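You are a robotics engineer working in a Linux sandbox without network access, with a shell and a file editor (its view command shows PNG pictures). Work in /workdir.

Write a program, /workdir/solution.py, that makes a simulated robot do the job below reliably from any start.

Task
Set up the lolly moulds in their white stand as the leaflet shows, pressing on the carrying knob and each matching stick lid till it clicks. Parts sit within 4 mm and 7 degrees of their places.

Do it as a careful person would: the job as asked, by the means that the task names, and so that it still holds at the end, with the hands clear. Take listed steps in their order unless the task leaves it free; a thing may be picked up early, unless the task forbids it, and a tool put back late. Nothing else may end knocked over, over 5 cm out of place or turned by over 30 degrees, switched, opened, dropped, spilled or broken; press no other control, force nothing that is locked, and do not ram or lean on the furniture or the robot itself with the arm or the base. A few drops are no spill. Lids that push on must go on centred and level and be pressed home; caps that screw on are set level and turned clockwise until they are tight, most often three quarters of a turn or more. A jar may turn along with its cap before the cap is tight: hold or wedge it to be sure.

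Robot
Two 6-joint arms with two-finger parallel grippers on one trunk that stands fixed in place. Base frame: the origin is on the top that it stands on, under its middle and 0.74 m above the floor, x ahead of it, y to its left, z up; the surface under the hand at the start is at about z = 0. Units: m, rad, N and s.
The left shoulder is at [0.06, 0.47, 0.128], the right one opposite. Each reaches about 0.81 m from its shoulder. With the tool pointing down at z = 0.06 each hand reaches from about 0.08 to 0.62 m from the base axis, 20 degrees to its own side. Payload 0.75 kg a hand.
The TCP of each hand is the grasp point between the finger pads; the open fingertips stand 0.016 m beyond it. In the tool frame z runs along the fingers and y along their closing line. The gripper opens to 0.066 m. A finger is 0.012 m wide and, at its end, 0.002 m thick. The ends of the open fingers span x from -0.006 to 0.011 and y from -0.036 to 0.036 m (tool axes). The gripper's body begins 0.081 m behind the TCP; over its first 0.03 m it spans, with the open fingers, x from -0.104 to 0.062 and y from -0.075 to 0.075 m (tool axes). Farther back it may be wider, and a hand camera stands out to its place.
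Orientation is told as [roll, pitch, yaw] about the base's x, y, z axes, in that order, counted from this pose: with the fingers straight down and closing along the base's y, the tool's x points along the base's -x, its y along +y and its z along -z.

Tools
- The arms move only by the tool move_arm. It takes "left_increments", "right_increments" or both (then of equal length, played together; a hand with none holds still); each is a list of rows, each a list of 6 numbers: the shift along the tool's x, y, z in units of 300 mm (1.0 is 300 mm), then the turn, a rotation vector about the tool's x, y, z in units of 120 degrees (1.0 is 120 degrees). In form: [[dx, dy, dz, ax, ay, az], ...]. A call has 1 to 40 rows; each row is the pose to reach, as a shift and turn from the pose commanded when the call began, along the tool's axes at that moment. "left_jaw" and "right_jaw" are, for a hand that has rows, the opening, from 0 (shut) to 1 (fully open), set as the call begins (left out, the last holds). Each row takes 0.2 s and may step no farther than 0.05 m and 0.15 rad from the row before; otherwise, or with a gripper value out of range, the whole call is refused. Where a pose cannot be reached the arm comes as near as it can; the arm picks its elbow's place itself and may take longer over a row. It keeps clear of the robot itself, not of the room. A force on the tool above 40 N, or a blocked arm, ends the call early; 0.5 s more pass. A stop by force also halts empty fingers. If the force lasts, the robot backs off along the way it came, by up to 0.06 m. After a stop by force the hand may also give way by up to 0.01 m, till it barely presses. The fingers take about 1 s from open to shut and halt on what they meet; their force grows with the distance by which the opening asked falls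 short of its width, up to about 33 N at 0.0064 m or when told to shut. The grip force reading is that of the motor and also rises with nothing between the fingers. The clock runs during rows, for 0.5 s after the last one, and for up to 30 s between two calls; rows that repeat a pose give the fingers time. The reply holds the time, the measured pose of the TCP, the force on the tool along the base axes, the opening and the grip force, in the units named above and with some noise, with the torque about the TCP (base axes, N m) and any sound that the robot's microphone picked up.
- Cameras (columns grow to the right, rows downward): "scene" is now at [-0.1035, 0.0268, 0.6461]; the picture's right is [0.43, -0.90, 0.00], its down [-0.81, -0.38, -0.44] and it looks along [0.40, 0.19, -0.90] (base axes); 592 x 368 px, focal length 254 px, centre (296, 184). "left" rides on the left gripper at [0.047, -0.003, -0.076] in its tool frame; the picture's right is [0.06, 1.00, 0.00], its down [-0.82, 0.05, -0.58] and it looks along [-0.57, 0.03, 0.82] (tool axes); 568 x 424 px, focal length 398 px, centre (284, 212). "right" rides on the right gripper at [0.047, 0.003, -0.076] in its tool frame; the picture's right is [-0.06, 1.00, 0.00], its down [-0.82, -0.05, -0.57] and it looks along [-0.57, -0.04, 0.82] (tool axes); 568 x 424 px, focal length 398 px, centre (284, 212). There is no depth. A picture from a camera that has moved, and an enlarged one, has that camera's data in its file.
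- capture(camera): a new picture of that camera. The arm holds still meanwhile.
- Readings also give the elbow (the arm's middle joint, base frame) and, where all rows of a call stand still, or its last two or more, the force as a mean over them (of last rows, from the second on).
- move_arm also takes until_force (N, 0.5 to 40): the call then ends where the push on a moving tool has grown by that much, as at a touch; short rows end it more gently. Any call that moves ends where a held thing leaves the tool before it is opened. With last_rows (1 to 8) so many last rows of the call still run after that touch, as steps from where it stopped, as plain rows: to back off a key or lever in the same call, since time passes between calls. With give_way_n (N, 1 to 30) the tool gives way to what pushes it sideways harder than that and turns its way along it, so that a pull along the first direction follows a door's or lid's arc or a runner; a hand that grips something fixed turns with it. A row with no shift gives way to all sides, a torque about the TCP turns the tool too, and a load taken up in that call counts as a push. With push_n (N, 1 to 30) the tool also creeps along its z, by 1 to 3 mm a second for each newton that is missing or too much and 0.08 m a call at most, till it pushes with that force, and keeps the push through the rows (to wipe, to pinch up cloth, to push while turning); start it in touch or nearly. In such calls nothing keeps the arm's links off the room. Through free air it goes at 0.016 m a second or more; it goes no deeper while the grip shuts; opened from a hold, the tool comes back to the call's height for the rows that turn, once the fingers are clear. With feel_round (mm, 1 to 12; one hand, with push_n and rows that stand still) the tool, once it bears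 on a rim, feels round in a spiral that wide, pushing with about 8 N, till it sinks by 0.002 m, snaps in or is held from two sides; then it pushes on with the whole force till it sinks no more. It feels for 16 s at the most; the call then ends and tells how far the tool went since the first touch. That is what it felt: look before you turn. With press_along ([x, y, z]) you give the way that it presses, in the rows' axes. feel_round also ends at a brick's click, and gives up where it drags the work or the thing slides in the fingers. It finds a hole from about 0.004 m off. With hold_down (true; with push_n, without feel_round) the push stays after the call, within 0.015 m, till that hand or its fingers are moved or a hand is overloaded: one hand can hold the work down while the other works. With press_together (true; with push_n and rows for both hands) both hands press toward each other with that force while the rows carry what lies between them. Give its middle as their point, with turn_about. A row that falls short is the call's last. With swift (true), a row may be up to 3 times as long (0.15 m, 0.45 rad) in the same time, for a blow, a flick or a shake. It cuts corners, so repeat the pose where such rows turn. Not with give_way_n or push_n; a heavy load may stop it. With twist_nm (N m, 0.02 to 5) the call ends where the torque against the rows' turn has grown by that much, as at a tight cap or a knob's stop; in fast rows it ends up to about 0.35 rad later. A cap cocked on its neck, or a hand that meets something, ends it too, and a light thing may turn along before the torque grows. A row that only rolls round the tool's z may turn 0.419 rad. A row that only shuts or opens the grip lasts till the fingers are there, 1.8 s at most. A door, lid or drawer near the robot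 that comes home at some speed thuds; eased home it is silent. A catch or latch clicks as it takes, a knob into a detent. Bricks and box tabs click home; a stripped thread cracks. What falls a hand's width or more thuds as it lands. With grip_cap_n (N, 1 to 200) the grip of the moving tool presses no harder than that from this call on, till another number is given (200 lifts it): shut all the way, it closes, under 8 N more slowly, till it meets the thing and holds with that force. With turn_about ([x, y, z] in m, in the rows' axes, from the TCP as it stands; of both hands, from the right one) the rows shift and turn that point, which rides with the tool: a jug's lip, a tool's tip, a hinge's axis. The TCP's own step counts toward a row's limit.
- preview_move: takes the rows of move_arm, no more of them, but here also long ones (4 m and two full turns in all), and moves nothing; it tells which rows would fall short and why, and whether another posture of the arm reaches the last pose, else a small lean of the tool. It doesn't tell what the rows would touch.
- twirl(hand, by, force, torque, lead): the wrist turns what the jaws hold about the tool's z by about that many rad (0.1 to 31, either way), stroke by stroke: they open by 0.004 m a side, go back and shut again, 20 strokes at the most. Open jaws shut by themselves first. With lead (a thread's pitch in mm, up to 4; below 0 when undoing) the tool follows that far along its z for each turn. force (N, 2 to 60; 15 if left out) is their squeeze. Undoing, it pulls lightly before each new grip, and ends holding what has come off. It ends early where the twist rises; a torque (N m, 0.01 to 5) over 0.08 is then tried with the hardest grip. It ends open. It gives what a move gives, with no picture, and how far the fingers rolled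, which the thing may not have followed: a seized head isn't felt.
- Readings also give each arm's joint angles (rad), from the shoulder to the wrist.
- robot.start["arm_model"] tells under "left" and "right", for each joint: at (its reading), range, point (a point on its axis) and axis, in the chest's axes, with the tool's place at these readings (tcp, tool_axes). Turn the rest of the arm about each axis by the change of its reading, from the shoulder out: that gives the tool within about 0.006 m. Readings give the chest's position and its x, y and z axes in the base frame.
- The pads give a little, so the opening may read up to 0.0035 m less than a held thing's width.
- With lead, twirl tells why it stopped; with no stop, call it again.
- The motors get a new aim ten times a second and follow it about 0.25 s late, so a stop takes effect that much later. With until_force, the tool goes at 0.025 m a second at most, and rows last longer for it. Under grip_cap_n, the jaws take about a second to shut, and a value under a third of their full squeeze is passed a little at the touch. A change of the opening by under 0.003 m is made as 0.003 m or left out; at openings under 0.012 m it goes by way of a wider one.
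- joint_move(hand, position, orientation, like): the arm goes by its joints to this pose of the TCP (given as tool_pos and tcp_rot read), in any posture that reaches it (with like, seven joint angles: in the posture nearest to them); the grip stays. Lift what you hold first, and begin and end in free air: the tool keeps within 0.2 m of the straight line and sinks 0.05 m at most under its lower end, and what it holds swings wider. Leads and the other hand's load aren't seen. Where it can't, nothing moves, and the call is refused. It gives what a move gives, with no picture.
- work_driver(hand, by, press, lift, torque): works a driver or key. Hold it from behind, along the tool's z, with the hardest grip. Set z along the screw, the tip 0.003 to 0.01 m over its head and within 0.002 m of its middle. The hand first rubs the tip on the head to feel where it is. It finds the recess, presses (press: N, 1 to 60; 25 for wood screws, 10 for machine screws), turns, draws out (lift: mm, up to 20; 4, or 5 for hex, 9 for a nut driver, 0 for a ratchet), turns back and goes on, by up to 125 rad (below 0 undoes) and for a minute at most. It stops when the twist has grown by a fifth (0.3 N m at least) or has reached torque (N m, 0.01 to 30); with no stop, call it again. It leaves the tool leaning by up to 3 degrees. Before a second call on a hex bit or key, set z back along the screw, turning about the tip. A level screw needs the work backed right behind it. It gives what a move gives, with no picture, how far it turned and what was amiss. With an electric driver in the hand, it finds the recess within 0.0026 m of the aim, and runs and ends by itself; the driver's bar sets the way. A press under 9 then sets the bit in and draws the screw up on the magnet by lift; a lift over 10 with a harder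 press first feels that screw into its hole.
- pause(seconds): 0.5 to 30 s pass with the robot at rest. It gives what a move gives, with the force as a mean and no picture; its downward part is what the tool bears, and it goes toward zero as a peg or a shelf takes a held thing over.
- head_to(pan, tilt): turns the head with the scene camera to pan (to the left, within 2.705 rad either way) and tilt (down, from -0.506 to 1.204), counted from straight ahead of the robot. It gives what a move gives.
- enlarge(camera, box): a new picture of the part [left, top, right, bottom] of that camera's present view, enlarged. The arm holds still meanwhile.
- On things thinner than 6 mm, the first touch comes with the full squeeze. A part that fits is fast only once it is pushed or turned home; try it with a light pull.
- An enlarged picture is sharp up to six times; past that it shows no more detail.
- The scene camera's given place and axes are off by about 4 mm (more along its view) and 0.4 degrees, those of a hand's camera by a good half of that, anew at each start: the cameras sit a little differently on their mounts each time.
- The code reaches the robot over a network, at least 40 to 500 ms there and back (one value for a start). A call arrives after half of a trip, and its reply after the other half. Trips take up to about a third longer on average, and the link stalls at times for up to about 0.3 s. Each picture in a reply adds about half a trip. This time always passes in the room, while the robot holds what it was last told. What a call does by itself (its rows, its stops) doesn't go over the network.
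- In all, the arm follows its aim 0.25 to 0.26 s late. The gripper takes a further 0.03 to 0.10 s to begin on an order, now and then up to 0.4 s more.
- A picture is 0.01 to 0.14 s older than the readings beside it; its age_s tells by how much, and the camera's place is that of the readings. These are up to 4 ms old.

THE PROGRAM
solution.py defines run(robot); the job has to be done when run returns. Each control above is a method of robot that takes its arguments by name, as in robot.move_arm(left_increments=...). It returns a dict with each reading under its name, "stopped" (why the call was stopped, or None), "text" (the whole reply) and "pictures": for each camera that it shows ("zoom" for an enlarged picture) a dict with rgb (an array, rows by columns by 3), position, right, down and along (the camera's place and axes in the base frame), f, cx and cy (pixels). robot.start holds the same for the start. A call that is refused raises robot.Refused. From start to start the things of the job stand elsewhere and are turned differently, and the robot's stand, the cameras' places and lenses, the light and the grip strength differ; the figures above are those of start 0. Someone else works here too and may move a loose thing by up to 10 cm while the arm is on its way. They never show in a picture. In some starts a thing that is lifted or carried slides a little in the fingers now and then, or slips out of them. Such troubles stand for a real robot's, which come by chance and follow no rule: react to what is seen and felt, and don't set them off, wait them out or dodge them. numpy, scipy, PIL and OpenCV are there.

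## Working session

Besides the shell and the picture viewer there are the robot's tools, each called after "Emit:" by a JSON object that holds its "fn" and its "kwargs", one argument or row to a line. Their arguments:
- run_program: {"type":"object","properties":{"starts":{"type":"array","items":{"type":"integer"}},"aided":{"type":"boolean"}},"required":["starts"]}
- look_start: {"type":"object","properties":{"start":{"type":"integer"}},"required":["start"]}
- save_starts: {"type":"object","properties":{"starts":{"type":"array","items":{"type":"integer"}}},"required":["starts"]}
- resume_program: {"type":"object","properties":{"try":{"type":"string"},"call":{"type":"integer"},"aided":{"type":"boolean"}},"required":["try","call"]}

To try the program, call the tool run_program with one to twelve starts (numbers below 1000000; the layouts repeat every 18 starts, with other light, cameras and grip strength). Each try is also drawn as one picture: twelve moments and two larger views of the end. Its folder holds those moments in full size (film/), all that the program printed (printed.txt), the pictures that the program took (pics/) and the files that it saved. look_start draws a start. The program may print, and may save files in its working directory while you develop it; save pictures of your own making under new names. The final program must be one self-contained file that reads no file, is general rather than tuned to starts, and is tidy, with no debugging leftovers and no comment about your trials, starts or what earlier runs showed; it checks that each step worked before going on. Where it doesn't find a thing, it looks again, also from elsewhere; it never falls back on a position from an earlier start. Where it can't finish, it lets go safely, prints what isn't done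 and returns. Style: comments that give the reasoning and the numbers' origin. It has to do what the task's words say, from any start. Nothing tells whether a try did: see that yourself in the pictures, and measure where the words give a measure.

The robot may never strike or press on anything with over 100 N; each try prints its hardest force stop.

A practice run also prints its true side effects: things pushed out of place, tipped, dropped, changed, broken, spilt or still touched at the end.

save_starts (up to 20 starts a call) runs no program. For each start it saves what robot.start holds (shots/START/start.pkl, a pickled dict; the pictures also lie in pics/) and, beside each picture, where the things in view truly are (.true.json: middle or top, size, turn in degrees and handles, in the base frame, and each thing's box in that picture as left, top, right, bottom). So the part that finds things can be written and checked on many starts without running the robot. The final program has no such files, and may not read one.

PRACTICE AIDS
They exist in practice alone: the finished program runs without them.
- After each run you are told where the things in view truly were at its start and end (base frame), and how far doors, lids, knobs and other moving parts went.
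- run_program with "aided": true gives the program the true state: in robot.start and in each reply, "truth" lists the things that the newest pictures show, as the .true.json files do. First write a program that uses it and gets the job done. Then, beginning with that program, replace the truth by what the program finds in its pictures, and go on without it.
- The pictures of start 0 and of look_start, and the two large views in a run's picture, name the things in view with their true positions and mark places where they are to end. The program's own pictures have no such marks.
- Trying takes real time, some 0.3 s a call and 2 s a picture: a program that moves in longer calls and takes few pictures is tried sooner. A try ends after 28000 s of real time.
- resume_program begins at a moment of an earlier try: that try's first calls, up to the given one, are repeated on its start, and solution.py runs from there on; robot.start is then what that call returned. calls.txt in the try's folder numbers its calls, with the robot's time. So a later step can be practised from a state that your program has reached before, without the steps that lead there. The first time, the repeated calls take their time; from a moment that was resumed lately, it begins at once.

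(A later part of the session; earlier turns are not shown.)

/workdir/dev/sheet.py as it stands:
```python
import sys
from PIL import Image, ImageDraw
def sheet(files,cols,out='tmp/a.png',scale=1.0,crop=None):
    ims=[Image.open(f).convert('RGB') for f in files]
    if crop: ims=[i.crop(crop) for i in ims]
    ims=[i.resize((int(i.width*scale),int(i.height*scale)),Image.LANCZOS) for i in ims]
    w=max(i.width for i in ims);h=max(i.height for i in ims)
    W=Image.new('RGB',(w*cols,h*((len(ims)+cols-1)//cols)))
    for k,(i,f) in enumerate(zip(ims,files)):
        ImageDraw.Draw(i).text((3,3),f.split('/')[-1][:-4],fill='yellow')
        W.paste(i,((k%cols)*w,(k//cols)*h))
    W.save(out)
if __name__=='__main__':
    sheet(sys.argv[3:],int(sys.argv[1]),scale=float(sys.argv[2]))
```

```bash
cd /workdir; sed -n 1,330p src/p9_job.py
```

```text
# --------------------------------------------------------------------------------------
# The job
# --------------------------------------------------------------------------------------

# Tool places (x, y to the arm's own side, z, yaw) for the survey: higher than anything on the
# top, and turned different ways so that the joints' offsets can be told apart.
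SURVEY = ((0.30, 0.32, 0.28, 0.0), (0.36, 0.11, 0.28, 1.0), (0.20, 0.15, 0.27, -1.2))
PARKED = (0.32, 0.45, 0.35, 0.0)
SEARCHED = [np.array([0.3, y, 0]) for y in (0.3, 0, -0.3)]  # from these the hands see the whole top
SQUEEZE = {mould_kind: 28, lid_kind: 200, knob_kind: 200}  # N; the moulds have thin walls

# A job without mishaps takes about 45 steps, and a part three at most after it is picked up.
MOST_STEPS, MOST_STEPS_HELD, MOST_MISSES, MOST_CARRIES = 150, 6, 3, 5


def aloft(side, x, y, z, yaw):
    sign = 1 if side == "left" else -1
    outward = np.arctan2(sign * y - SHOULDER[side][1], x - SHOULDER[side][0])
    return solve_arm(side, pose(about_z(outward + sign * yaw) @ TOOL_DOWN, (x, sign * y, z)))


class Dip:
    """The openings leave less play than the joints can aim to. So a part comes in leaning, dips
    one corner in, moves sideways till that corner meets the sides, and only then goes down."""

    def __init__(self, arm, step, seat, signs):
        self.arm, self.part, self.spin, self.seat = arm, arm.part(), step.spin, seat
        self.height, corner, (across, along), *_ = ENTRY[self.part.kind]
        self.corner = corner * (*signs, 1)
        self.lean = shift(*self.corner) @ turn(Y, signs[0] * across) @ turn(X, -signs[1] * along) @ shift(*-self.corner)
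        # The way from the middle of the opening to its sides. The knob has the hole, not the peg.
        self.way = np.array([*signs, 0]) * (-1 if self.part.kind is knob_kind else 1)

    def rim(self):
        return self.seat.level(self.height + self.corner[2])[2, 3]

    def tip(self, middle=False):
        """The corner, or the middle of the part's lower end, in the tool's axes."""
        return carry(self.part.T @ inv(self.spin), self.corner * (Z if middle else 1))

    def pose(self, height, inset=0.0):
        """The tool pose that has the corner at a height over the rim."""
        upright = self.seat.level(self.height + height) @ shift(*-inset * self.way)
        return upright @ self.lean @ self.spin @ inv(self.part.T)

    def poised(self, inset):
        """The tool pose from which the shoulder alone, in 6 mm, brings the corner to the rim."""
        q = solve_arm(self.arm.side, self.pose(0, inset))
        if q is None:
            raise Setback(f"the {self.arm.side} arm can't reach")
        q[1] += 6 * MM / self.arm.motions(self.tip())[2, 1]
        return chain(self.arm.side, q)[0]

    def gaps(self):
        """How far the corner is from each of its two sides; below zero, it presses on them."""
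        return (self.corner - carry(inv(self.seat.level()) @ self.arm.pose(), self.tip())) * self.way

    def sideways(self, distances):
        return self.arm.wrist_step(self.tip(), self.seat.level()[:3, :3] @ (self.way * distances))

    def righted(self, depth):
        """The tool pose that has the part upright at a depth, its corner pushed on a little."""
        level = self.seat.level(self.height - depth)
        return level @ shift(*(1.5 * MM - self.gaps()) * self.way) @ self.spin @ inv(self.part.T)

    def feel_in(self, inset, lower):
        """Dips, meets the sides and goes down, as if the rim lay that much lower. True if it feels as if it is in."""
        arm, rim, depth = self.arm, self.rim() - lower, min(0.57 * self.height, 7 * MM)
        arm.settle(self.poised(inset), self.tip(), unit(arm.motions(self.tip())[:3, 1]), within=0.7 * MM)
        arm.sink(self.tip(), rim, ENTRY[self.part.kind].dip, push=5)
        for beyond in (4.5 * MM, 3 * MM, 3 * MM):  # friction swallows part of a step
            if self.gaps()[:2].max() > -1.5 * MM:
                arm.nudge(self.sideways(np.maximum(self.gaps() + beyond, 0)))
        if arm.sink(self.tip(), rim, depth, push=7.5) and self.part.kind is not mould_kind:
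            return True
        arm.slide(self.righted(depth + 0.5 * MM + lower), pace=SLOW / 2, free=False)  # its lean may have wedged it
        end = self.tip(middle=True)
        if self.part.kind is not mould_kind:
            return arm.sink(end, rim, 3.5 * MM, push=11)
        # A mould that is in goes on freely. One that isn't mustn't be pushed: it would swing between the pads.
        return carry(arm.pose(), end)[2] < rim - 4.5 * MM and arm.sink(end, rim, 13 * MM, push=7) and arm.force[2] < 7

    def cost(self):
        """Leaning may strain the arm or bring it near a neighbour, and a wrist that isn't
        upright may lift the corner out again as it moves it sideways."""
        arm = self.arm
        q = solve_arm(arm.side, self.pose(-4 * MM))
        if q is None or np.abs(q - arm.q).max() > 1:
            return np.inf
        rise = arm.motions(self.tip())[2] @ self.sideways(4.5 * MM)
        return (3 * strain(q) + 5 * (reach(arm.side, self.pose(6 * MM)) is None) + max(rise, -rise / 4) / (0.5 * MM)
                + tightness(arm_clearance(arm.world, arm.side, q, arm.gap, (self.part,))))


class Stuck(Exception):
    """The job can't be finished."""


class Job:
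    def __init__(self, robot):
        self.robot, self.world, self.arms = robot, World(robot.start), {}
        self.mat, self.tones = mat_tone(robot.start["pictures"]["scene"]), {}
        for side in SHOULDER:
            self.arms[side] = Arm(robot, self.world, side, self.arms)
        self.steps, self.carries, self.carried = [], 0, np.zeros(3)

    # ---- looking ----

    def view_of(self, name, picture):
        view = View(picture, name, self.mat, self.tones.get(name))
        self.tones[name] = view.tone
        if name in self.arms:
            view.read = solve_arm(name, view.T @ inv(self.world.mounts[name]))
            view.gap = self.arms[name].gap
        return view

    def hand_view(self, side):
        return self.view_of(side, self.robot.capture(camera=side)["pictures"][side])

    def enlarged(self, box):
        return self.robot.enlarge(camera="scene", box=[int(edge) for edge in box])["pictures"]["zoom"]

    def panorama(self):
        """The head's whole view, pieced together from its enlarged quarters."""
        h, w = np.array(self.robot.start["pictures"]["scene"]["rgb"].shape[:2]) // 2
        tiles = [[self.enlarged((left, top, left + w, top + h)) for left in (0, w)] for top in (0, h)]
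        rgb = np.vstack([np.hstack([tile["rgb"] for tile in tiles_]) for tiles_ in tiles])
        return self.view_of("scene", {**tiles[0][0], "rgb": rgb})

    def close_up(self, point):
        """The head's view of a point, enlarged five times."""
        plain = self.robot.start["pictures"]["scene"]
        size = np.array(plain["rgb"].shape[1::-1])
        local = carry(inv(self.world.cameras["scene"].pose()), point)
        middle = (plain["cx"], plain["cy"]) + plain["f"] * local[:2] / local[2]
        corner = np.clip(middle - size / 10, 0, size - size // 5).astype(int)
        return self.view_of("scene", self.enlarged(np.r_[corner, corner + size // 5]))

    def look(self, view):
        """Measures all known things in the view, and forgets the loose ones that have gone."""
        world = self.world
        fits = world.observe(view, world.known())
        for thing in world.known():
            if thing not in fits and thing.carrier is None and world.refutes(view, thing):
                world.put(thing, None)
        return fits

    def confirm(self, arm, thing):
        """Makes sure that a thing is still where the hand is about to go, unless the arm hides it."""
        shown = 0
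        for name in (arm.side, "scene"):
            if thing.placed():
                view = self.close_up(thing.middle()) if name == "scene" else self.hand_view(name)
                if any(other is thing or other.carrier is thing for other in self.look(view)):
                    return
                shown = max(shown, self.world.support(view, thing, thing.pose()).shown) if thing.placed() else 1
        if shown > 0.25:
            self.world.put(thing, None)
            raise Setback(f"the {thing} isn't where it was")

    def views_of(self, point, distance):
        """Views of a point, one after another: the head's, then the hands' from several sides."""
        self.park()
        yield self.close_up(point)
        for side in sorted(self.arms, key=lambda side: np.linalg.norm(point - SHOULDER[side])):
            for yaw in (0, 1.5, -1.5):
                q = next(vantages(self.world, side, point, distance, yaw), None)
                if q is not None:
                    self.arms[side].travel(q)
                    yield self.hand_view(side)
            self.park(side)

    def lost(self):
        return [thing for thing in self.world.things if thing.T is None]

    def scan(self, view):
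        self.look(view)
        self.world.search(view, rare=True)
        self.world.relief.carve(view, self.world.known())

    def find_lost(self):
        """Looks for what is lost: by the head, with the hands out of its way, then by the hands'
        cameras, first where it was and then all over the top."""
        self.scan(self.panorama())
        if self.lost():
            self.park()
            self.scan(self.panorama())
        for thing in self.lost():
            places = [] if thing.former is None else [thing.former[:3, 3] * (1, 1, 0)]
            views = (view for place in places + SEARCHED for view in self.views_of(place, 0.33))
            while thing.T is None and (view := next(views, None)):
                self.scan(view)

    def park(self, *sides):
        for side in sides or self.arms:
            goal = aloft(side, *PARKED)
            if np.abs(self.arms[side].q - goal).max() > 0.15:
                self.arms[side].travel(goal)

    def survey(self):
        world = self.world
        for side, arm in self.arms.items():
            # Nothing is known yet, so the hands first rise over everything.
            outward = unit((arm.pose()[:3, 3] - SHOULDER[side])[:2])
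            x, y = SHOULDER[side][:2] + 0.3 * outward
            arm.follow([aloft(side, x, abs(y), 0.3, 0), aloft(side, *PARKED)])
        self.robot.head_to(pan=0.12, tilt=1.0)
        views = [self.panorama()]
        world.cameras["scene"].T = views[0].T
        for side, arm in self.arms.items():
            for place in SURVEY:
                arm.follow([aloft(side, *place)])
                views.append(self.hand_view(side))
            arm.follow([aloft(side, *PARKED)])
        reads = {side: arm.tool.read for side, arm in self.arms.items()}
        for view in views:
            view.live = False
        world.search(views[0])
        world.calibrate(views)
        for view in views[1:]:
            world.search(view, views)
        world.enter(views[0])
        world.relief.leaflets, world.relief.walls = find_leaflets(views[0], world.known()), find_walls(views[0])
        for view in views:
            world.enter(view)
            world.relief.carve(view, world.known())
        for side, arm in self.arms.items():
            arm.tool.read = reads[side]

    # ---- handling ----

    def close_in(self, arm, part, G):
        """Brings the open fingers round the part, to G in its axes, looking again on the way."""
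        arm.escape, T = arm.pose(), part.pose() @ G
        arm.slide(back(T, 0.033))
        self.look(self.hand_view(arm.side))
        if not part.placed() or apart(T, part.pose() @ G)[1] > 30 * DEG:
            raise Setback(f"the {part} isn't where it was")
        arm.settle(back(part.pose() @ G, 0.031), within=1.2 * MM)
        arm.slide(part.pose() @ G, pace=SLOW)
        arm.settle(part.pose() @ G, within=1.5 * MM)

    def shut(self, arm, part, grip):
        arm.grip = grip
        arm.jaws(0, grip_cap_n=SQUEEZE[part.kind])
        if not arm.grips():
            raise Setback(f"the fingers shut to {arm.gap / MM:.0f} mm on the {part}")

    def close_on(self, arm, part, grip, G):
        """Shuts the fingers, which stand at G in the part's axes, and books the part as held."""
        self.shut(arm, part, grip)
        # The pads centre the part and turn its faces square to them.
        held = inv(arm.pose()) @ part.pose() @ G
        held = pose(turn(np.cross(held[:3, 1], Y))[:3, :3] @ held[:3, :3], held[:3, 3] * (1, 0, 1)) @ inv(grip.G)
        L = lever(held[:3, 3])
        doubt = variance((1.5 * MM, 0.3 * MM, 1.5 * MM), (1 * DEG, 2.5 * DEG, 1.5 * DEG))
        self.world.put(part, arm.pose() @ held, arm.tool, L @ doubt @ L.T)

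    def check_hold(self, arm, watcher=None):
        """Measures the held part from its own hand and, if there is one, from the watching hand
        or head. If it shows less well than it should, it may have slid far between the pads."""
        part = arm.part()
        if not arm.grips():
            raise Setback(f"the {part} has slipped from the {arm.side} hand")
        views, shares, amiss = [], [], False
        for name in (arm.side, watcher or "scene"):
            if watcher or amiss or not views:
                views.append(self.close_up(part.middle()) if name == "scene" else self.hand_view(name))
                shares.append(self.look(views[-1]).get(part, Fit(None)).share)
                if shares[-1] < 0.65:
                    shown, own, _, _ = self.world.support(views[-1], part, part.pose())
                    faded = part.colour == "white" and own > 0.9 * shown  # no edges against the stand or a leaflet
                    amiss |= not faded and (name == arm.side or shown > 0.3)
        seen = amiss and self.world.regain(views, part) or max(shares) > 0
        part.missed = 0 if seen else part.missed + 1
        if part.missed == MOST_MISSES:
            raise Setback(f"the {part} can't be made out in the {arm.side} hand")

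    def let_go(self, arm):
        arm.escape = back(arm.pose(), 0.06)
        arm.jaws(arm.grip.gap(14 * MM))
        arm.grip = None
        arm.slide(arm.escape)
        arm.escape = None

    def pick(self, part, step):
        arm, planned = self.arms[step.side], part.pose()
        self.park(OTHER[step.side])
        arm.travel(reach(arm.side, back(planned @ step.G, step.far)), step.gap)
        part.steps = part.missed = 0
        part.failed.append((step.side, step.grip))  # till it has worked
        self.confirm(arm, part)
        distance, angle = apart(planned @ step.G, part.pose() @ step.G)
        if distance > 8 * MM or angle > 8 * DEG and part.kind is not knob_kind:
            raise Setback(f"the {part} has been moved")
        self.close_in(arm, part, step.G)
        self.close_on(arm, part, step.grip, step.G)
        moved = arm.pose() @ inv(planned @ step.G)
        arm.slide(*[moved @ T for T in step.out], free=False)
        arm.escape = None
        self.check_hold(arm)
        part.failed.pop()

    def take_over(self, part, step):
        taker, giver = self.arms[step.side], self.arms[OTHER[step.side]]

        def check(watcher):
            self.check_hold(giver, watcher)
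            if not (hands_clear(Grip(inv(part.T), giver.grip.width), step.turned, 4 * MM)
                    and apart(part.pose() @ step.turned.G, step.place @ step.turned.G)[1] < 20 * DEG):
                raise Setback(f"the {part} has slid")

        self.park(taker.side)
        giver.travel(reach(giver.side, step.place @ inv(part.T)))
        check(None)
        taker.travel(solve_arm(taker.side, back(part.pose() @ step.turned.G, HAND_BACK)), step.grip.gap())
        check(taker.side)
        self.close_in(taker, part, step.turned.G)
        self.close_on(taker, part, step.grip, step.turned.G)
        taker.escape, giver.escape = None, back(giver.pose(), HAND_BACK)
        giver.jaws(giver.grip.gap())
        giver.grip = None
        giver.slide(giver.escape)
        giver.escape = None
        self.check_hold(taker, giver.side)

    def lay(self, arm):
        """Lays the held part on a free spot."""
```

```bash
cd /workdir; sed -n 330,620p src/p9_job.py
```

```text
        """Lays the held part on a free spot."""
        part = arm.part()
        T = laying(self.world, part, arm.side)
        if T is None:
            raise Stuck(f"no room to lay the {part} down")
        self.park(OTHER[arm.side])
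        arm.travel(reach(arm.side, back(T, LOOK_BACKS[1])))
        arm.escape = arm.pose()
        with contextlib.suppress(Setback):  # a stop on the way means that it is down already
            arm.slide(T, pace=SLOW, free=False)
        self.world.put(part, None)  # it may topple or roll, so it is sought afresh
        part.failed, part.layings = [], part.layings + 1
        self.let_go(arm)

    def look_closely(self, arm, step=None):
        """Measures the held part and the stand together, from the hand and from the head. A step's
        way in was checked for its grip, so it is given up if the part has swung far from that."""
        self.check_hold(arm, "scene")
        if not self.world.stand.placed():
            raise Setback("the stand has gone")
        if step and apart(inv(arm.part().T), step.grip.G)[1] > 15 * DEG:
            raise Setback(f"the {arm.part()} has swung between the pads")

    def unsettle(self, part, seat):
        """After a push the stand may have slid, a mould tipped and the part swung between the pads."""
        world = self.world
        world.loosen(world.stand, variance((2 * MM, 2 * MM, 0), (0, 0, 1 * DEG)))
        world.loosen(part, part.play() / 25)
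        if seat.below:
            seat.below.fill(world, seat.below.part)

    def enter(self, arm, step, seat):
        """Gets the lower end of the hovering part into its opening."""
        part, lower = arm.part(), 0.0
        entry = ENTRY[part.kind].height
        dips = sorted((Dip(arm, step, seat, signs) for signs in itertools.product((1, -1), repeat=2)), key=Dip.cost)
        # If the aim is off to one side, the opposite corner has the best chance next.
        dips[1:] = sorted((dip for dip in dips[1:] if dip.cost() < dips[0].cost() + 3),
                          key=lambda dip: dip.way @ dips[0].way)
        for inset, dip in zip(ENTRY[part.kind].inset * np.array([1, 1, 1.3, 1.3, 0.7]), itertools.cycle(dips)):
            arm.slide(dip.poised(inset), pace=SLOW)
            self.look_closely(arm, step)
            entered = dip.feel_in(inset, lower)
            self.unsettle(part, seat)
            self.look_closely(arm, None if entered else step)
            if entered and seat.height(part) < 0.9 * entry:
                return
            # It stands on the rim. If it seems to be under it, the next dip has to go that much lower.
            lower = np.clip(entry - seat.height(part), 0, 0.05 * entry)
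            # Lifted clear and upright, it lets a mould that it has tipped drop back.
            arm.slide(dip.pose(6 * MM), seat.level(entry + 20 * MM) @ step.spin @ inv(part.T), pace=SLOW, free=False)
            self.unsettle(part, seat)
            self.look_closely(arm, step)
        raise Setback(f"the {part} doesn't find its opening")

    def put(self, part, step, seat):
        arm, world = self.arms[step.side], self.world

        def above(height):
            """The tool pose that holds the part upright over its seat."""
            return seat.level(height) @ step.spin @ inv(part.T)

        self.park(OTHER[step.side])
        hover = solve_arm(arm.side, above(HOVER[part.kind]))
        arm.travel(None if hover is None else raised(arm.side, hover))
        self.confirm(arm, world.stand)
        arm.travel(solve_arm(arm.side, above(HOVER[part.kind])))
        self.look_closely(arm, step)
        arm.escape, arm.clicked = above(HOVER[part.kind]), False
        arm.settle(above(HOVER[part.kind]), part.T[:3, 3], Z, within=2.5 * MM)
        for height in (0.048, 0.03) if part.kind is lid_kind else ():  # first the stick's tip alone
            arm.slide(above(height), pace=SLOW)
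            if seat.height(part) > height + 6 * MM:
                self.unsettle(part, seat)
                raise Setback(f"the stick of the {part} has met something")
        try:
            self.enter(arm, step, seat)
            # From here on the opening guides the part.
            arm.slide(above(step.short + (part.kind is mould_kind) * 1.5 * MM), pace=SLOW, free=False)
            if part.kind is not mould_kind:
                arm.press(above(0), part.T[:3, 3])
        except Setback:
            if not arm.clicked:  # a part that has clicked is home, whatever came after
                raise
        self.unsettle(part, seat)
        if part.kind is not mould_kind:
            arm.relax()
            if not arm.clicked:
                raise Setback(f"the {part} doesn't click")
        else:
            self.look_closely(arm)
            if seat.height(part) > 0.85 * ENTRY[part.kind].height:  # from lower down it slides home by itself
                raise Setback(f"the {part} isn't in its slot")
        seat.fill(world, part)
        self.let_go(arm)
        if part not in self.look(self.hand_view(arm.side)):
            self.inspect([seat])

    def inspect(self, seats):
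        """Looks at filled seats, from more sides as long as a part isn't made out there, and
        books a seat as open again if no view shows its part and two show that it is missing."""
        world, doubts = self.world, {seat: 0 for seat in seats}
        for view in self.views_of(np.mean([seat.part.middle() for seat in seats], axis=0), 0.24):
            fits = self.look(view)
            if not world.stand.placed():
                raise Setback("the stand has gone")
            for seat in list(doubts):
                shown, own, _, _ = world.support(view, seat.part, seat.part.pose())
                doubts[seat] += shown > 0.25 and own < 0.35 * shown
                if seat.part in fits:
                    del doubts[seat]
            if not doubts:
                return
        for seat in doubts:
            if doubts[seat] > 1 and not any(thing.carrier is seat.part for thing in world.things):
                world.put(seat.part, None)
                seat.part = None

    def carry_stand(self, step):
        arm, stand, knob = self.arms[step.side], self.world.stand, self.world.knob
        self.carries += 1
        self.park(OTHER[step.side])
        arm.travel(reach(arm.side, back(knob.pose() @ step.G, LOOK_BACKS[1])), step.gap)
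        self.confirm(arm, stand)
        self.close_in(arm, knob, step.G)
        self.shut(arm, knob, step.grip)
        T, arm.escape = arm.pose(), None
        try:
            arm.slide(shift(0, 0, 8 * MM) @ T, shift(*step.move + (0, 0, 8 * MM)) @ T, shift(*step.move) @ T,
                      pace=SLOW, free=False)
        finally:
            moved = (arm.pose() - T)[:3, 3] * (1, 1, 0)
            stand.T, self.carried = shift(*moved) @ stand.T, self.carried + moved
            self.world.loosen(stand, stand.play())
            self.let_go(arm)
        self.confirm(arm, stand)

    # ---- deciding ----

    def open_seats(self):
        return [seat for seats in self.steps for seat in seats if seat.part is None]

    def make_room(self, worth, wanted=()):
        """Carries the stand aside if that gains enough; True if it did."""
        if self.world.knob.seated() and self.carries < MOST_CARRIES:
            for gain, move in better_places(self.world, self.open_seats(), wanted)[:25]:
                if gain > worth and (step := carrying(self.world, move)):
                    self.carry_stand(step)
                    return True
        return False

    def take(self, seats):
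        """Picks up a part for one of the seats or, if none can go in yet, clears the way."""
        world = self.world
        if self.make_room(max(1.5 - 0.6 * max(len(seat.tried) for seat in seats), 0.2)):
            return
        loose, wanted, awkward = [thing for thing in world.known() if thing.loose()], [], []
        for seat in seats:
            parts = [part for part in loose if seat.suits(part)]
            endings = endings_for(world, parts[0], seat) if parts else {}
            if not any(endings.values()):
                wanted += [world.stand] * bool(parts)
                continue
            wanted += parts
            plans = [(sum(step.cost for step in steps), steps, part) for part in parts
                     if (steps := plan(world, part, endings))]
            for _, steps, part in sorted(plans, key=lambda option: option[0]):
                if steps[-1].action == "put":
                    return self.pick(part, steps[0])
                awkward.append((part, steps[0]))
        if not wanted:
            seats[0].searches += 1
            raise (Setback if seats[0].searches < 3 else Stuck)(f"no {seats[0]} is to be seen")
        awkward.sort(key=lambda option: option[0].layings)
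        if awkward and awkward[0][0].layings < 2:  # laid down elsewhere, it may offer a better grip
            return self.pick(*awkward[0])
        if self.make_room(-1.0, wanted):
            return
        distances = {thing: min(other.shape.distance(carry(inv(other.pose()), thing.kind.skin)).min()
                                for other in wanted) for thing in loose if thing not in wanted and thing.layings < 2}
        for thing in sorted(distances, key=distances.get):
            if distances[thing] < 0.08 and (steps := plan(world, thing, {})):
                self.pick(thing, steps[0])
                return self.lay(self.arms[steps[0].side])
        # What is in the way may be no more than ground that hasn't been seen well.
        for view in self.views_of(wanted[0].middle(), 0.3):
            self.scan(view)
        seats[0].searches += 1
        for part, _ in awkward:
            part.layings -= 1
        raise (Setback if seats[0].searches < 4 else Stuck)(f"the hands find no way to the {wanted[0]}")

    def pass_on(self, arm, seats):
        """Takes the held part one step nearer to its seat."""
        part = arm.part()
        seat = next((seat for seat in seats if seat.suits(part)), None)
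        part.steps += 1
        if seat is None or part.steps > MOST_STEPS_HELD or part.missed >= MOST_MISSES:
            return self.lay(arm)  # a fresh pick may do what this one couldn't
        held = arm.side, Grip(inv(part.T), arm.grip.width, arm.grip.cost, arm.grip.final)
        step = plan(self.world, part, endings_for(self.world, part, seat, held), held)[1]
        if step.action == "take":
            return self.take_over(part, step)
        seat.tried.append(held)
        if step.action == "put":
            self.put(part, step, seat)
        else:
            self.lay(arm)

    def recover(self):
        """Finds out what the hands still hold, and draws them back the way they came."""
        for arm in self.arms.values():
            if arm.part():
                arm.jaws(0)
                if not arm.grips():
                    self.world.put(arm.part(), None)
            if arm.grip and not arm.part():
                arm.jaws(max(arm.grip.gap(14 * MM), min(arm.gap + 8 * MM, FULL_GAP)))
                arm.grip = None
        for arm in sorted(self.arms.values(), key=lambda arm: arm.part() is not None):
            escape, arm.escape = arm.escape, None
            if escape is not None:
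                arm.slide(escape, free=False)
            if arm.part():
                self.check_hold(arm)

    def put_stand_back(self):
        """Undoes as much of the carrying as a hand can in one go; True if there was any to undo."""
        if np.linalg.norm(self.carried) > 0.025 and self.carries < 2 * MOST_CARRIES:
            for share in (1.0, 0.8, 0.6, 0.4):
                if step := carrying(self.world, -share * self.carried):
                    self.carry_stand(step)
                    return True
        return False

    def advance(self):
        """Takes the next step. True when all is done and has been seen to be."""
        holding = [arm for arm in self.arms.values() if arm.part()]
        if not holding or not self.world.stand.placed():
            self.find_lost()
        if not self.world.stand.placed():
            raise Setback("the stand isn't to be seen")
        self.steps = self.steps or leaflet_steps(self.world.stand)
        seats = next(filter(None, ([seat for seat in seats if seat.part is None] for seats in self.steps)), [])
        if holding:
            self.pass_on(holding[0], seats)
        elif seats:
            self.take(seats)
        elif not self.put_stand_back():
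            self.inspect(sum(self.steps, []))
            self.park()
            return not self.open_seats()
        return False

    def work(self):
        self.survey()
        trouble = None
        for _ in range(MOST_STEPS):
            try:
                if trouble:
                    self.recover()
                trouble = None
                if self.advance():
                    return
            except Setback as why:
                trouble = why
        raise Stuck(trouble or "it takes too many attempts")

    def give_up(self, why):
        """Puts down what the hands hold, takes them clear and tells what is left."""
        for arm in self.arms.values():
            with contextlib.suppress(Setback, Stuck):
                self.recover()
                if arm.part():
                    self.lay(arm)
            with contextlib.suppress(Setback):
                if not arm.part() and self.world.relief.walls:
                    self.park(arm.side)
        left = ", ".join(map(str, self.open_seats())) if self.steps else "all parts"
        print(f"Not finished, because {why}. Not in place: {left or 'no part'}.")


def run(robot):
    job = Job(robot)
    try:
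        job.work()
        print("The knob, the six moulds and their lids are in place.")
    except (Stuck, Setback) as why:
        job.give_up(why)
```

```bash
cd /workdir; cat dev/span.sh dev/sh.sh dev/build.sh; cat dev/hooks.py | head -150; dev/span.sh 031_start91 400 550 | cut -c1-220 | head -150
```

```text
#!/bin/bash
awk -F'[][ ]' -v a=$2 -v b=$3 '$2>=a && $2<=b' /workdir/runs/$1/log.txt | sed -E 's/ [0-9]+s\]/]/; s/ +/ /g; s/\[ /[/g; s/ \]/]/g' | cut -c1-140
#!/bin/bash
# sh.sh RUN cols scale n1 n2 ... : sheet of overlays by call number
cd /workdir; r=$1; c=$2; s=$3; shift 3; f=""; for n in "$@"; do f="$f $(ls runs/$r/o$(printf %03d $n)_*.jpg | head -1)"; done; python3 dev/sheet.py $c $s $f
#!/bin/bash
cd /workdir; if [ "$1" = final ]; then cat src/p*.py > solution.py; else cat src/p*.py dev/hooks.py $@ > solution.py; fi; python3 -c "import ast;ast.parse(open('solution.py').read())"


# ======== development hooks (not part of the final program) ========
import pickle, time, traceback
np.set_printoptions(precision=1, suppress=True, linewidth=200)
_log = open('log.txt', 'w', buffering=1); _moves = []; _t0 = time.time(); _st = {'calls': 0}
def log(*a): print('[%d %.0fs]' % (_st['calls'], time.time() - _t0), *a, file=_log)
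def desc(st):
    g = st.grip; G = g.G; p = carry(G, [0.002, 0, 0.006]) * 1000
    return f"{st.action[0:2]}{st.side[0].upper()}(z{p[2]:.0f} w{g.width*1000:.0f} a{angle_between(G[:3,2],-Z)/DEG:.0f} c{st.cost:.1f}" + (f" out{len(st.out)}" if st.action == 'pick' and len(st.out) > 1 else '') + (f" s{st.short*1000:.0f}" if st.action == 'put' and st.short else '') + ')'
class _Robot:
    def __init__(s, r): s.r = r; s.start = r.start; s.Refused = r.Refused; s.truth = None
    def __getattr__(s, n):
        f = getattr(s.r, n)
        def g(**k):
            rep = f(**k); _st['calls'] += 1
            if _st['calls'] > 1900: raise RuntimeError('dev bound')
            if rep.get('truth'): _st['truth'] = rep['truth']
            special = {a: b for a, b in k.items() if 'increments' not in a and a not in ('camera', 'box')}
            if n == 'move_arm':
                extra = [l for l in rep['text'].split('\n') if l.split(':')[0] not in rep and l.strip()]
                if rep['stopped'] or extra or 'heard' in rep:
                    side = 'left' if 'left_increments' in k else 'right'
                    log('   reply', rep['stopped'], 'F', np.array(rep[side + '_force']), {a: b for a, b in rep.items() if a not in s.start and 'mean' not in a and 'allow' not in a})
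            return rep
        return g
def _wrap(cls, name, before=None, after=None):
    f = getattr(cls, name)
    def g(self, *a, **k):
        c = before(self, *a, **k) if before else None
        r = f(self, *a, **k)
        if after: after(self, r, c, *a, **k)
        return r
    setattr(cls, name, g)
def _after_follow(arm, r, q0, goals, pace=FAST, free=True, **k):
    e = between(chain(arm.side, goals[-1])[0], arm.pose())
    if VERBOSE: log('     mv', arm.side[0], 'len %.0f' % (1000 * apart(chain(arm.side, q0)[0], chain(arm.side, goals[-1])[0])[0]), 'err', e[:3] * 1000, '%.1fdeg' % (np.linalg.norm(e[3:]) / DEG), 'F', arm.force)
_wrap(Arm, 'follow', lambda arm, *a, **k: arm.q.copy(), _after_follow)
def _rel(arm):
    part, seat = arm.part(), _st.get('seat')
    if part is None or seat is None: return ''
    S = seat.pose(); d = inv(S) @ part.pose()
    return f'at {d[:3,3]*1000} tilt {rotvec(d @ turn(Z, -yaw_of(d)))[:2]/DEG} yaw {((yaw_of(d)/DEG+90)%180-90):.1f}'
def _after_send(arm, r, c, poses, jaw=None, **k):
    if _st.get('press'): log('     press F', arm.force, _rel(arm), 'CLICK' if arm.clicked else '')
_wrap(Arm, 'send', None, _after_send)
_wrap(Arm, 'press', lambda arm, T, *a: (log('     before press', arm.force, _rel(arm), arm.clicked), _st.update(press=[T])), lambda *a: _st.update(press=None))
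def _tip(arm, point):
    part, seat = arm.part(), _st.get('seat'); e, c = ENTRY[part.kind][:2]
    p = carry(inv(seat.level(e + c[2])), carry(arm.pose(), point)); s = np.sign(p[:2])
    return np.r_[(c[:2] - np.abs(p[:2])), p[2]] * 1000
_wrap(Arm, 'sink', lambda arm, p, *a, **k: (_tip(arm, p), _st['calls']), lambda arm, r, c, p, *a, **k: log('   DIP' if k['push'] == 5 else '   SINK' if k['push'] == 7.5 else '   RIGHT', r, c[0], '->', _tip(arm, p), 'n', _st['calls'] - c[1], _rel(arm) if k['push'] > 5 else '', 'F', arm.force))
_wrap(Job, 'enter', lambda job, arm, *a: _st['calls'], lambda job, r, c, arm, *a: log('   ENTERED', arm.part(), _st['calls'] - c, _rel(arm)))
class _P(pickle.Pickler):
    def persistent_id(s, o): return _names.get(id(o))
class _U(pickle.Unpickler):
    def persistent_load(s, n): return _objs[n]
_objs = {n: o for n, o in globals().items() if isinstance(o, (Kind, Shape)) or isinstance(o, type) and o.__module__ == Job.__module__}
_objs.update({f'g{k.name}{i}': g for k in GRIPS for i, g in enumerate(GRIPS[k])}); _objs.update({f'f{s}': FINGERS[s] for s in FINGERS})
_names = {id(o): n for n, o in _objs.items()}
def _dump_job(job):
    _objs['robot'] = job.robot; _names[id(job.robot)] = 'robot'
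    h, job.world.relief.heights = job.world.relief.heights, None
    _P(open('j%04d.pkl' % _st['calls'], 'wb')).dump(job); job.world.relief.heights = h
_wrap(Job, 'advance', _dump_job)
RESUME = None
_wrap(Arm, 'jaws', None, lambda arm, r, c, gap, **k: log('     jaws', arm.side[0], gap, '-> %.1f' % (arm.gap * 1000)))
_wrap(World, 'regain', lambda w, v, t: t.T.copy(), lambda w, r, c, v, t: log('   regain', t, not np.allclose(c, t.T), between(c, t.T)[:3] * 1000, between(c, t.T)[3:] / DEG))
_wrap(World, 'search', lambda w, *a, **k: [t for t in w.things if t.T is None], lambda w, r, c, v, *a, **k: c and v.live and log('   search', v.name, [(str(t), t.T is not None and (t.middle() * 1000).round()) for t in c]))
_wrap(World, 'loosen', lambda w, *a: _st.update(loosened=True))
_wrap(World, 'sight', lambda w, *a: _st.update(loosened=False), lambda w, r, c, *a: r and setattr(r, 'stayed', not _st['loosened']))
def _draw(v, world, fits):
    im = v.rgb.clip(0, 255).astype(np.uint8)
    for t in world.known():
        P, _, _, s = t.shape.outline(carry(inv(t.pose()), v.eye)); W = carry(t.pose(), P); ok = v.shows(W, 2)
        for u, w in v.project(W[ok]).astype(int): im[w, u - 1:u + 1] = (0, 255, 0) if t in fits else (255, 0, 0)
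    cv2.imwrite('o%03d_%s.jpg' % (_st['calls'], v.name), im[:, :, ::-1])
def _after_look(job, fits, before, view, *a, **k):
    out = []
    for t, T in before.items():
        if t.T is None: out.append(f'{t} LOST'); continue
        if not t.placed(): continue
        d = between(T, t.T)
        if isinstance(t.carrier, Tool) or t is _st.get('part') or (t in fits and not fits[t].stayed):
            out.append(f"{t}: " + (f"{fits[t].share:.2f} {'' if fits[t].stayed else 'MOVED'} {d[:3]*1000}{d[3:]/DEG}" if t in fits else 'unseen'))
    log('   look', view.name, len(fits), 'S' if job.world.stand in fits else '', '; '.join(out)); _draw(view, job.world, fits)
def _state(w): return dict(P=w.P.astype(np.float32), mounts=w.mounts, bodies=[(None if b.T is None else b.T.copy(), w.bodies.index(b.carrier) if b.carrier else None) for b in w.bodies], tools={s: (t.read.copy(), t.offset.copy()) for s, t in w.tools.items()}, leaflets=w.relief.leaflets)
def _before_look(job, view, *a, **k):
    if DUMP: pickle.dump(dict(world=_state(job.world), pic={**view.pic, 'rgb': cv2.imencode('.png', view.pic['rgb'])[1]}, tone=view.tone, name=view.name, read=getattr(view, 'read', None), gap=getattr(view, 'gap', None), part=job.world.things.index(_st['part']) if _st.get('part') else None), open('s%03d.pkl' % _st['calls'], 'wb'))
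    return {t: t.T.copy() for t in job.world.known()}
_wrap(Job, 'look', _before_look, _after_look)
_wrap(Job, 'view_of', None, lambda job, v, c, name, pic: setattr(v, 'pic', pic))
def _step(job, part, step, *a): _st['part'] = part; _st['seat'] = a[0] if a else None; log(str(part), desc(step), (part.middle() * 1000).round())
_wrap(Job, 'lay', lambda job, arm: log('LAY', arm.part()))
_wrap(Job, 'carry_stand', lambda job, st: log('CARRY', desc(st), st.move))
for _n in ('pick', 'take_over', 'put'): _wrap(Job, _n, _step)
_wrap(Job, 'survey', None, lambda job, r, c: pickle.dump(dict(world=_state(job.world), carved=job.world.relief.carved, leaflets=job.world.relief.leaflets, walls=job.world.relief.walls), open('survey.pkl', 'wb')))
_wrap(Job, 'survey', None, lambda job, r, c: log('survey: missing', [str(t) for t in job.world.things if t.T is None], *[job.world.tools[s].offset / DEG for s in SHOULDER], 'walls', job.world.relief.walls))
_init = Setback.__init__
def _sb(self, *a): _init(self, *a); _st['press'] = None; log('SETBACK', *a)
Setback.__init__ = _sb
_wrap(Job, 'inspect', lambda job, seats: _st['calls'], lambda job, r, c, seats: log('INSPECT', len(seats), 'calls', _st['calls'] - c, 'open', [str(s) for s in seats if s.part is None],
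      'worst', max([(round(1000 * apart(s.part.pose(), s.pose())[0], 1), str(s)) for s in seats if s.part] or [0])))
VERBOSE = DUMP = True
_run = run
def run(robot):
    try:
        if RESUME:
            _objs['robot'] = _Robot(robot); _st['calls'] = int(RESUME[-8:-4]); job = _U(open(RESUME, 'rb')).load(); job.survey = lambda: None; Job.__getstate__ = lambda s: {k: v for k, v in s.__dict__.items() if k != 'survey'}
            globals()['Job'] = lambda r: job
        _run(_Robot(robot))
    except Exception: traceback.print_exc(limit=-3); log(traceback.format_exc())
    finally: log('end')
[400] mv l len 218 err [0.8 0.3 -0.5] 0.1deg F [0.4 -1.1 2.1]
[401] look left 1 pink lid: 0.84 [-0. -0. 0.][-0. -0. 0.]
[402] mv l len 56 err [-2.7 -1.2 -0.4] 0.5deg F [-6.2 8.3 1.1]
[403] look left 1 pink lid: 0.96 [0. -0. 0.][0. 0. -0.]
[405] mv l len 31 err [0.3 -0.4 0.1] 0.3deg F [-6.3 8.7 2.2]
[406] jaws l 0 -> 9.9
[407] mv l len 90 err [1.3 0.4 -1.6] 0.3deg F [6.4 -7.8 -2.5]
[408] look left 1 pink lid: 1.00 [0.7 0.2 -0.7][-0.9 1.7 0.2]
[408] LAY pink lid
[410] mv l len 260 err [0.5 0.7 -1.] 0.4deg F [1.6 -0.2 2.]
[411] mv l len 59 err [1. 0.1 0.2] 0.3deg F [-3.6 3.6 3.]
[412] jaws l 0.025 -> 25.0
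[413] mv l len 60 err [1.1 1.1 -0.9] 0.1deg F [3.1 -4.1 -3.2]
[417] look scene 14 S 
[417] search scene [('pink lid', array([333., 172., 29.]))]
[417] pink lid piL(z-2 w10 a90 c1.8) [333. 172. 29.]
[418] mv l len 129 err [0.7 1. -0.5] 0.3deg F [-6.7 10.4 -2.8]
[419] look left 1 pink lid: 0.80 [9.7 -2.7 -1.][-7.5 -22.2 -19.5]
[419] SETBACK the pink lid has been moved
[423] look scene 15 S pink lid: 0.67 [-1.1 1.8 -1.9][0.3 1.8 1.1]
[423] pink lid piL(z-2 w10 a90 c2.3) [342. 171. 25.]
[424] mv l len 9 err [-1. -1.1 -0.7] 0.3deg F [7.3 -9.9 1.3]
[425] look left 1 pink lid: 0.76 [-0.1 -0.1 0.2][0.1 -3.8 -1.9]
[426] mv l len 58 err [1. -0.3 -0.5] 0.2deg F [5. -8.4 -0.4]
[427] look left 1 pink lid: 0.50 [0.1 -0.1 -0.1][-0.1 -1.3 -1.]
[428] mv l len 5 err [0. 0.3 0.2] 0.2deg F [6.1 -7.6 -1.5]
[429] mv l len 31 err [-0.2 0.1 0.8] 0.3deg F [1. -1.4 1.9]
[430] jaws l 0 -> 0.0
[430] SETBACK the fingers shut to 0 mm on the pink lid
[431] jaws l 0.025 -> 25.0
[432] mv l len 93 err [-0.3 -0.4 -0.8] 0.3deg F [-6.6 8.9 -1.8]
[436] look scene 15 S pink lid: 0.65 [0.1 0.5 -0.1][0.4 1.6 1.]
[436] pink lid piL(z-2 w10 a90 c2.7) [343. 171. 26.]
[437] mv l len 83 err [0.1 -0.1 -0.5] 0.4deg F [1.6 -5.6 -0.3]
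[438] look left 0 pink lid: unseen
[439] look scene 3 S pink lid: unseen
[439] SETBACK the pink lid isn't where it was
[443] look scene 14 S 
[443] search scene [('pink lid', False)]
[444] mv l len 383 err [-0.3 0.5 1.] 0.1deg F [-0.3 -0.6 -3.8]
[448] look scene 14 S 
[448] search scene [('pink lid', array([333., 172., 29.]))]
[448] pink lid piL(z-2 w10 a90 c3.2) [333. 172. 29.]
[449] mv l len 392 err [-0.7 0. -1.1] 0.4deg F [0.4 -0.7 2.1]
[450] look left 1 pink lid: 0.68 [-1.8 0.6 -1.9][2.2 -10.4 3.4]
[450] SETBACK the pink lid has been moved
[454] look scene 14 S pink lid: unseen
[454] pink lid piL(z-2 w10 a90 c4.8) [330. 173. 27.]
[455] mv l len 58 err [-0.3 -0.6 0.4] 0.3deg F [-5.6 8.1 -2.3]
[456] look left 0 pink lid: unseen
[457] look scene 4 S pink lid: 0.90 MOVED [2. -1.4 0.2][2.6 20.9 6.1]
[457] SETBACK the pink lid has been moved
[461] look scene 15 S pink lid: 0.81 [0.4 0.2 -0.4][-0. -0.4 -0.2]
[461] pink lid piL(z-27 w11 a90 c3.0) [333. 171. 27.]
[462] mv l len 105 err [-0. -0. 0.8] 0.3deg F [0.2 -1. 3.1]
[463] look left 1 pink lid: 0.56 MOVED [3.2 2.8 -4.9][-13.3 -0.8 -6.5]
[463] SETBACK the pink lid has been moved
[467] look scene 15 S pink lid: 1.00 [1.1 -1.6 -1.2][0.3 2.1 -0.4]
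[467] pink lid piL(z-42 w11 a90 c3.5) [338. 173. 20.]
[468] mv l len 43 err [0.4 -0.5 -1.1] 0.1deg F [0.3 -5.6 -2.3]
[469] look left 0 pink lid: unseen
[470] look scene 4 S pink lid: 0.84 [0.1 0.1 -0.8][1.5 2. 0.1]
[471] mv l len 56 err [0.3 -0.4 1.] 0.2deg F [-2.6 3.4 1.7]
[472] look left 0 pink lid: unseen
[474] mv l len 33 err [0.6 0. 0.6] 0.3deg F [-2.8 3.1 2.3]
[475] jaws l 0 -> 3.1
[475] SETBACK the fingers shut to 3 mm on the pink lid
[476] jaws l 0.025 -> 25.2
[477] mv l len 91 err [-0.6 -0.1 -1.1] 0.5deg F [1.4 -4.7 -2.4]
[481] look scene 15 S pink lid: 0.75 [0. -0.3 -0.4][0.1 -0. -0.3]
[481] pink lid piL(z-42 w11 a135 c3.6) [338. 173. 19.]
[482] SETBACK a move of the left arm ended early (left hand out of reach, approached as far as the arm can)
[486] look scene 15 S pink lid: 0.81 [0. -0.2 -0.4][0.3 0. -0.1]
[486] pink lid piL(z-42 w11 a135 c3.6) [338. 173. 18.]
[487] SETBACK a move of the left arm ended early (left hand out of reach, approached as far as the arm can)
[491] look scene 15 S pink lid: 0.81 [0. -0.1 -0.3][0.2 0.1 -0.1]
[491] pink lid piL(z-42 w11 a135 c3.6) [339. 172. 18.]
[492] mv l len 172 err [2.2 1.6 5.3] 1.0deg F [3.8 -1.1 -1.7]
[493] look left 0 pink lid: unseen
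[494] look scene 4 S pink lid: 0.86 [-0.3 0.1 -1.1][0.6 1.1 -1.1]
[495] mv l len 60 err [1.3 0.5 0.3] 0.3deg F [-2.3 2.4 3.3]
[496] look left 0 pink lid LOST
[496] SETBACK the pink lid isn't where it was
[497] mv l len 60 err [0.1 -1.1 0.4] 0.4deg F [3.8 -2.6 -3.9]
[501] look scene 14 S 
[501] search scene [('pink lid', array([330., 170., 29.]))]
[501] pink lid piL(z-27 w11 a120 c4.4) [330. 170. 29.]
[503] mv l len 67 err [-0.7 -0.6 0.9] 0.4deg F [0. -1.8 2.7]
[504] look left 0 pink lid LOST
[504] SETBACK the pink lid isn't where it was
[508] look scene 14 S 
[508] search scene [('pink lid', array([330., 170., 29.]))]
[508] pink lid piL(z-2 w10 a90 c5.5) [330. 170. 29.]
[509] mv l len 114 err [0.9 0.5 -1.1] 0.2deg F [-3.4 8.5 -0.9]
[510] look left 0 pink lid: unseen
[511] look scene 4 S pink lid: 1.00 [-1.8 -0.8 -0.2][3.7 11.5 8.9]
[511] SETBACK the pink lid has been moved
[515] look scene 15 S pink lid: 0.69 [0. -0.1 -0.][0.4 -0.1 -0.1]
[515] pink lid piL(z-27 w11 a90 c6.0) [328. 169. 29.]
[516] mv l len 86 err [-0.3 0.3 0.] 0.4deg F [0.5 -0.4 1.9]
[517] look left 1 pink lid: 0.49 MOVED [-1.6 2.5 -2.3][-13.3 0.4 -7.6]
[517] SETBACK the pink lid has been moved
[521] look scene 15 S pink lid: 0.64 [0.9 -1.2 -0.4][0.6 -0.1 1.2]
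[521] pink lid piL(z-2 w10 a90 c6.0) [328. 171. 25.]
[522] mv l len 61 err [0.2 -1. -0.1] 0.2deg F [-1.3 3.7 -0.1]
[523] look left 1 pink lid: 0.82 [4.5 0.6 -5.][-1.9 4.3 -3.]
[524] mv l len 65 err [-0.1 0.3 -0.2] 0.2deg F [1.4 -0.4 3.2]
[525] look left 1 pink lid: 0.60 [1.2 -0.3 -1.3][-1.7 1.8 -1.4]
[526] mv l len 5 err [-0.3 0.3 -0.3] 0.2deg F [3.8 -7.1 -2.]
[527] mv l len 31 err [-0.7 -1.3 0.4] 0.1deg F [-0.2 -1. 2.8]
[528] jaws l 0 -> 2.9
[528] SETBACK the fingers shut to 3 mm on the pink lid
[529] jaws l 0.025 -> 24.7
[530] mv l len 100 err [1.2 1.2 0.7] 0.5deg F [0.1 1. -3.9]
[534] look scene 14 S pink lid: unseen
[534] pink lid piR(z-42 w11 a105 c1.4) [374. -324. 17.]
[535] mv l len 388 err [0.1 1.8 -1.5] 0.5deg F [-0.3 -0.4 -3.5]
[536] mv r len 291 err [0.5 -0.2 1.1] 0.3deg F [1.3 0.9 2.7]
[537] look right 2 pink lid: 0.97 [-0.4 0.5 0.2][0.1 0.5 -0.]
[538] mv r len 59 err [-0.7 0.3 -0.1] 0.2deg F [1.2 -0.1 2.3]
[539] look right 2 pink lid: 0.92 [0.1 -0. -0.1][0.1 0.4 -0.]
[540] mv r len 33 err [-0.6 -0.2 -0.5] 0.4deg F [0.1 1.8 1.4]
[541] jaws r 0 -> 9.9
[542] mv r len 90 err [-0.4 -0.5 -1.1] 0.4deg F [0.4 0.9 -3.4]
[543] look right 1 pink lid: 1.00 [0.5 -0.4 -0.4][0.2 -0.7 0.6]
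[543] LAY pink lid
[544] mv r len 500 err [-0.8 2.2 3.] 0.6deg F [0.7 -1.2 1.9]
[545] mv r len 63 err [-2.5 -1.1 1.4] 0.5deg F [-0.5 0.5 5.9]
[546] jaws r 0.025 -> 25.0
[547] mv r len 65 err [1.5 -1.2 -3.9] 0.7deg F [0.7 0.4 -3.]
```

```bash
cd /workdir; dev/sh.sh 031_start91 3 1 419 425 427 457 463 467; dev/span.sh 031_start91 547 640 | grep -v " mv " | cut -c1-160 | head -70
```

```text
[551] look scene 9 S 
[551] search scene [('pink lid', False)]
[556] look scene 14 S 
[556] search scene [('pink lid', array([97., 118., 15.]))]
[556] pink lid piL(z-27 w11 a90 c0.8) [97. 118. 15.]
[558] look left 1 pink lid: 1.00 [0.1 0.9 -0.1][1.7 0.8 -0.5]
[560] look left 1 pink lid: 0.99 [-0.1 -0. 0.6][-0.1 0.1 -0.]
[562] jaws l 0 -> 8.3
[564] look left 1 pink lid: 1.00 [0.1 -0.1 -1.1][0.3 0.1 -0.2]
[564] pink lid taR(z17 w11 a0 c3.5) [110. 129. 105.]
[566] look left 6 pink lid: 0.95 [-0.1 -0.1 0.][-0.3 -0. 0.1]
[568] look left 6 pink lid: 0.93 [-0. -0.1 -0.][-0.1 -0.1 0.]
[569] look right 6 S pink lid: 0.98 [-0. -0.1 -0.][0.1 0.1 0.1]
[571] look right 5 S pink lid: 0.99 [-0.1 0. 0.1][-0.1 0.1 -0.]
[579] jaws r 0 -> 10.9
[580] jaws l 0.035 -> 35.1
[582] look right 4 pink lid: 1.00 [0.6 0.1 0.][-0.3 0.6 -0.1]
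[583] look left 6 pink lid: 0.95 [-0.4 0.1 0.8][-0.1 -0.4 0.]
[583] pink lid puR(z17 w11 a0 c0.8) [273. 2. 181.]
[586] look right 5 pink lid: 0.93 [0.1 -0. -0.2][0.1 0. -0.]
[588] look right 5 pink lid: 0.94 [0.1 -0. -0.1][-0. 0. -0.]
[589] look scene 10 S pink lid: 0.74 [0.1 -0.1 0.1][0.2 0. 0.]
[593] look right 4 S pink lid: 0.95 [0. 0. -0.1][-0.1 -0. -0.1]
[594] look scene 10 S pink lid: 0.98 [-0. -0.1 0.1][0.1 -0. 0.2]
[598] DIP True [2.1 2.2 6.2] -> [1.3 3.4 -1.7] n 4 F [-2. -3. 1.4]
[604] SINK True [-7.2 -6.4 -2.2] -> [-6.3 -5.4 -4.6] n 4 at [7.1 -5.4 3.2] tilt [0.6 6.7] yaw 0.1 F [-5.2 -6.4 4.7]
[605] look right 3 pink lid: 0.94 [0.2 0. 0.2][0. -0.9 -0.1]
[606] look scene 9 S pink lid: 0.98 [0.1 -0.2 0.][0.2 0.1 0.1]
[606] ENTERED pink lid 15 at [6.6 -4.3 3.1] tilt [-0.6 5.9] yaw 0.2
[607] before press [4.4 8.3 2.8] at [0.2 -0.9 1.6] tilt [-0.2 -0.] yaw -0.0 False
[608] press F [0.6 0.4 9.7] at [-0.1 -0.7 1.3] tilt [-0.2 0.1] yaw 0.1 
[609] press F [-0.5 -0.9 14.4] at [-0.4 -0.5 0.9] tilt [-0.1 0.2] yaw 0.1 
[610] reply None F [0.4 1.6 19.4] {'heard': 'snap'}
[610] press F [0.4 1.6 19.4] at [-0.7 -0.9 -0.1] tilt [-0.2 0.2] yaw 0.0 CLICK
[612] jaws r 0.025 -> 25.0
[614] look right 4 pink lid: 0.99 [-0.2 -0.2 0.2][-0.1 -0. 0.]
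[618] look scene 15 S pink lid: 0.97 [-0.2 0. 0.1][-0. 0.1 -0.]
[618] yellow lid piR(z-2 w10 a90 c1.5) [217. -307. 17.]
[620] look right 5 S yellow lid: 0.88 [-0.3 0.3 0.4][0.1 0.1 -0.]
[622] look right 3 yellow lid: 0.90 [-0. -0. -0.2][0.1 0. 0.]
[624] jaws r 0 -> 9.9
[626] look right 4 S yellow lid: 0.99 [-0.6 -0.3 0.1][0.3 -0.2 0.5]
[626] yellow lid taL(z-2 w10 a90 c4.3) [234. -297. 105.]
[628] look right 2 yellow lid: 0.97 [-0. 0. 0.1][0. -0.2 -0.]
[630] look right 2 yellow lid: 0.96 [-0. 0. 0.1][-0. -0.2 -0.]
[631] look left 3 yellow lid: 0.69 MOVED [-0.9 0. 1.6][0.7 10.4 0.2]
[633] look left 2 yellow lid: 0.81 MOVED [2.5 0. 0.3][0.3 -11. 0.6]
[637] jaws l 0 -> 9.9
[638] jaws r 0.035 -> 34.8
[640] look left 5 yellow lid: 0.86 [0.1 0.1 -0.9][-0.4 1.1 -0.2]
```

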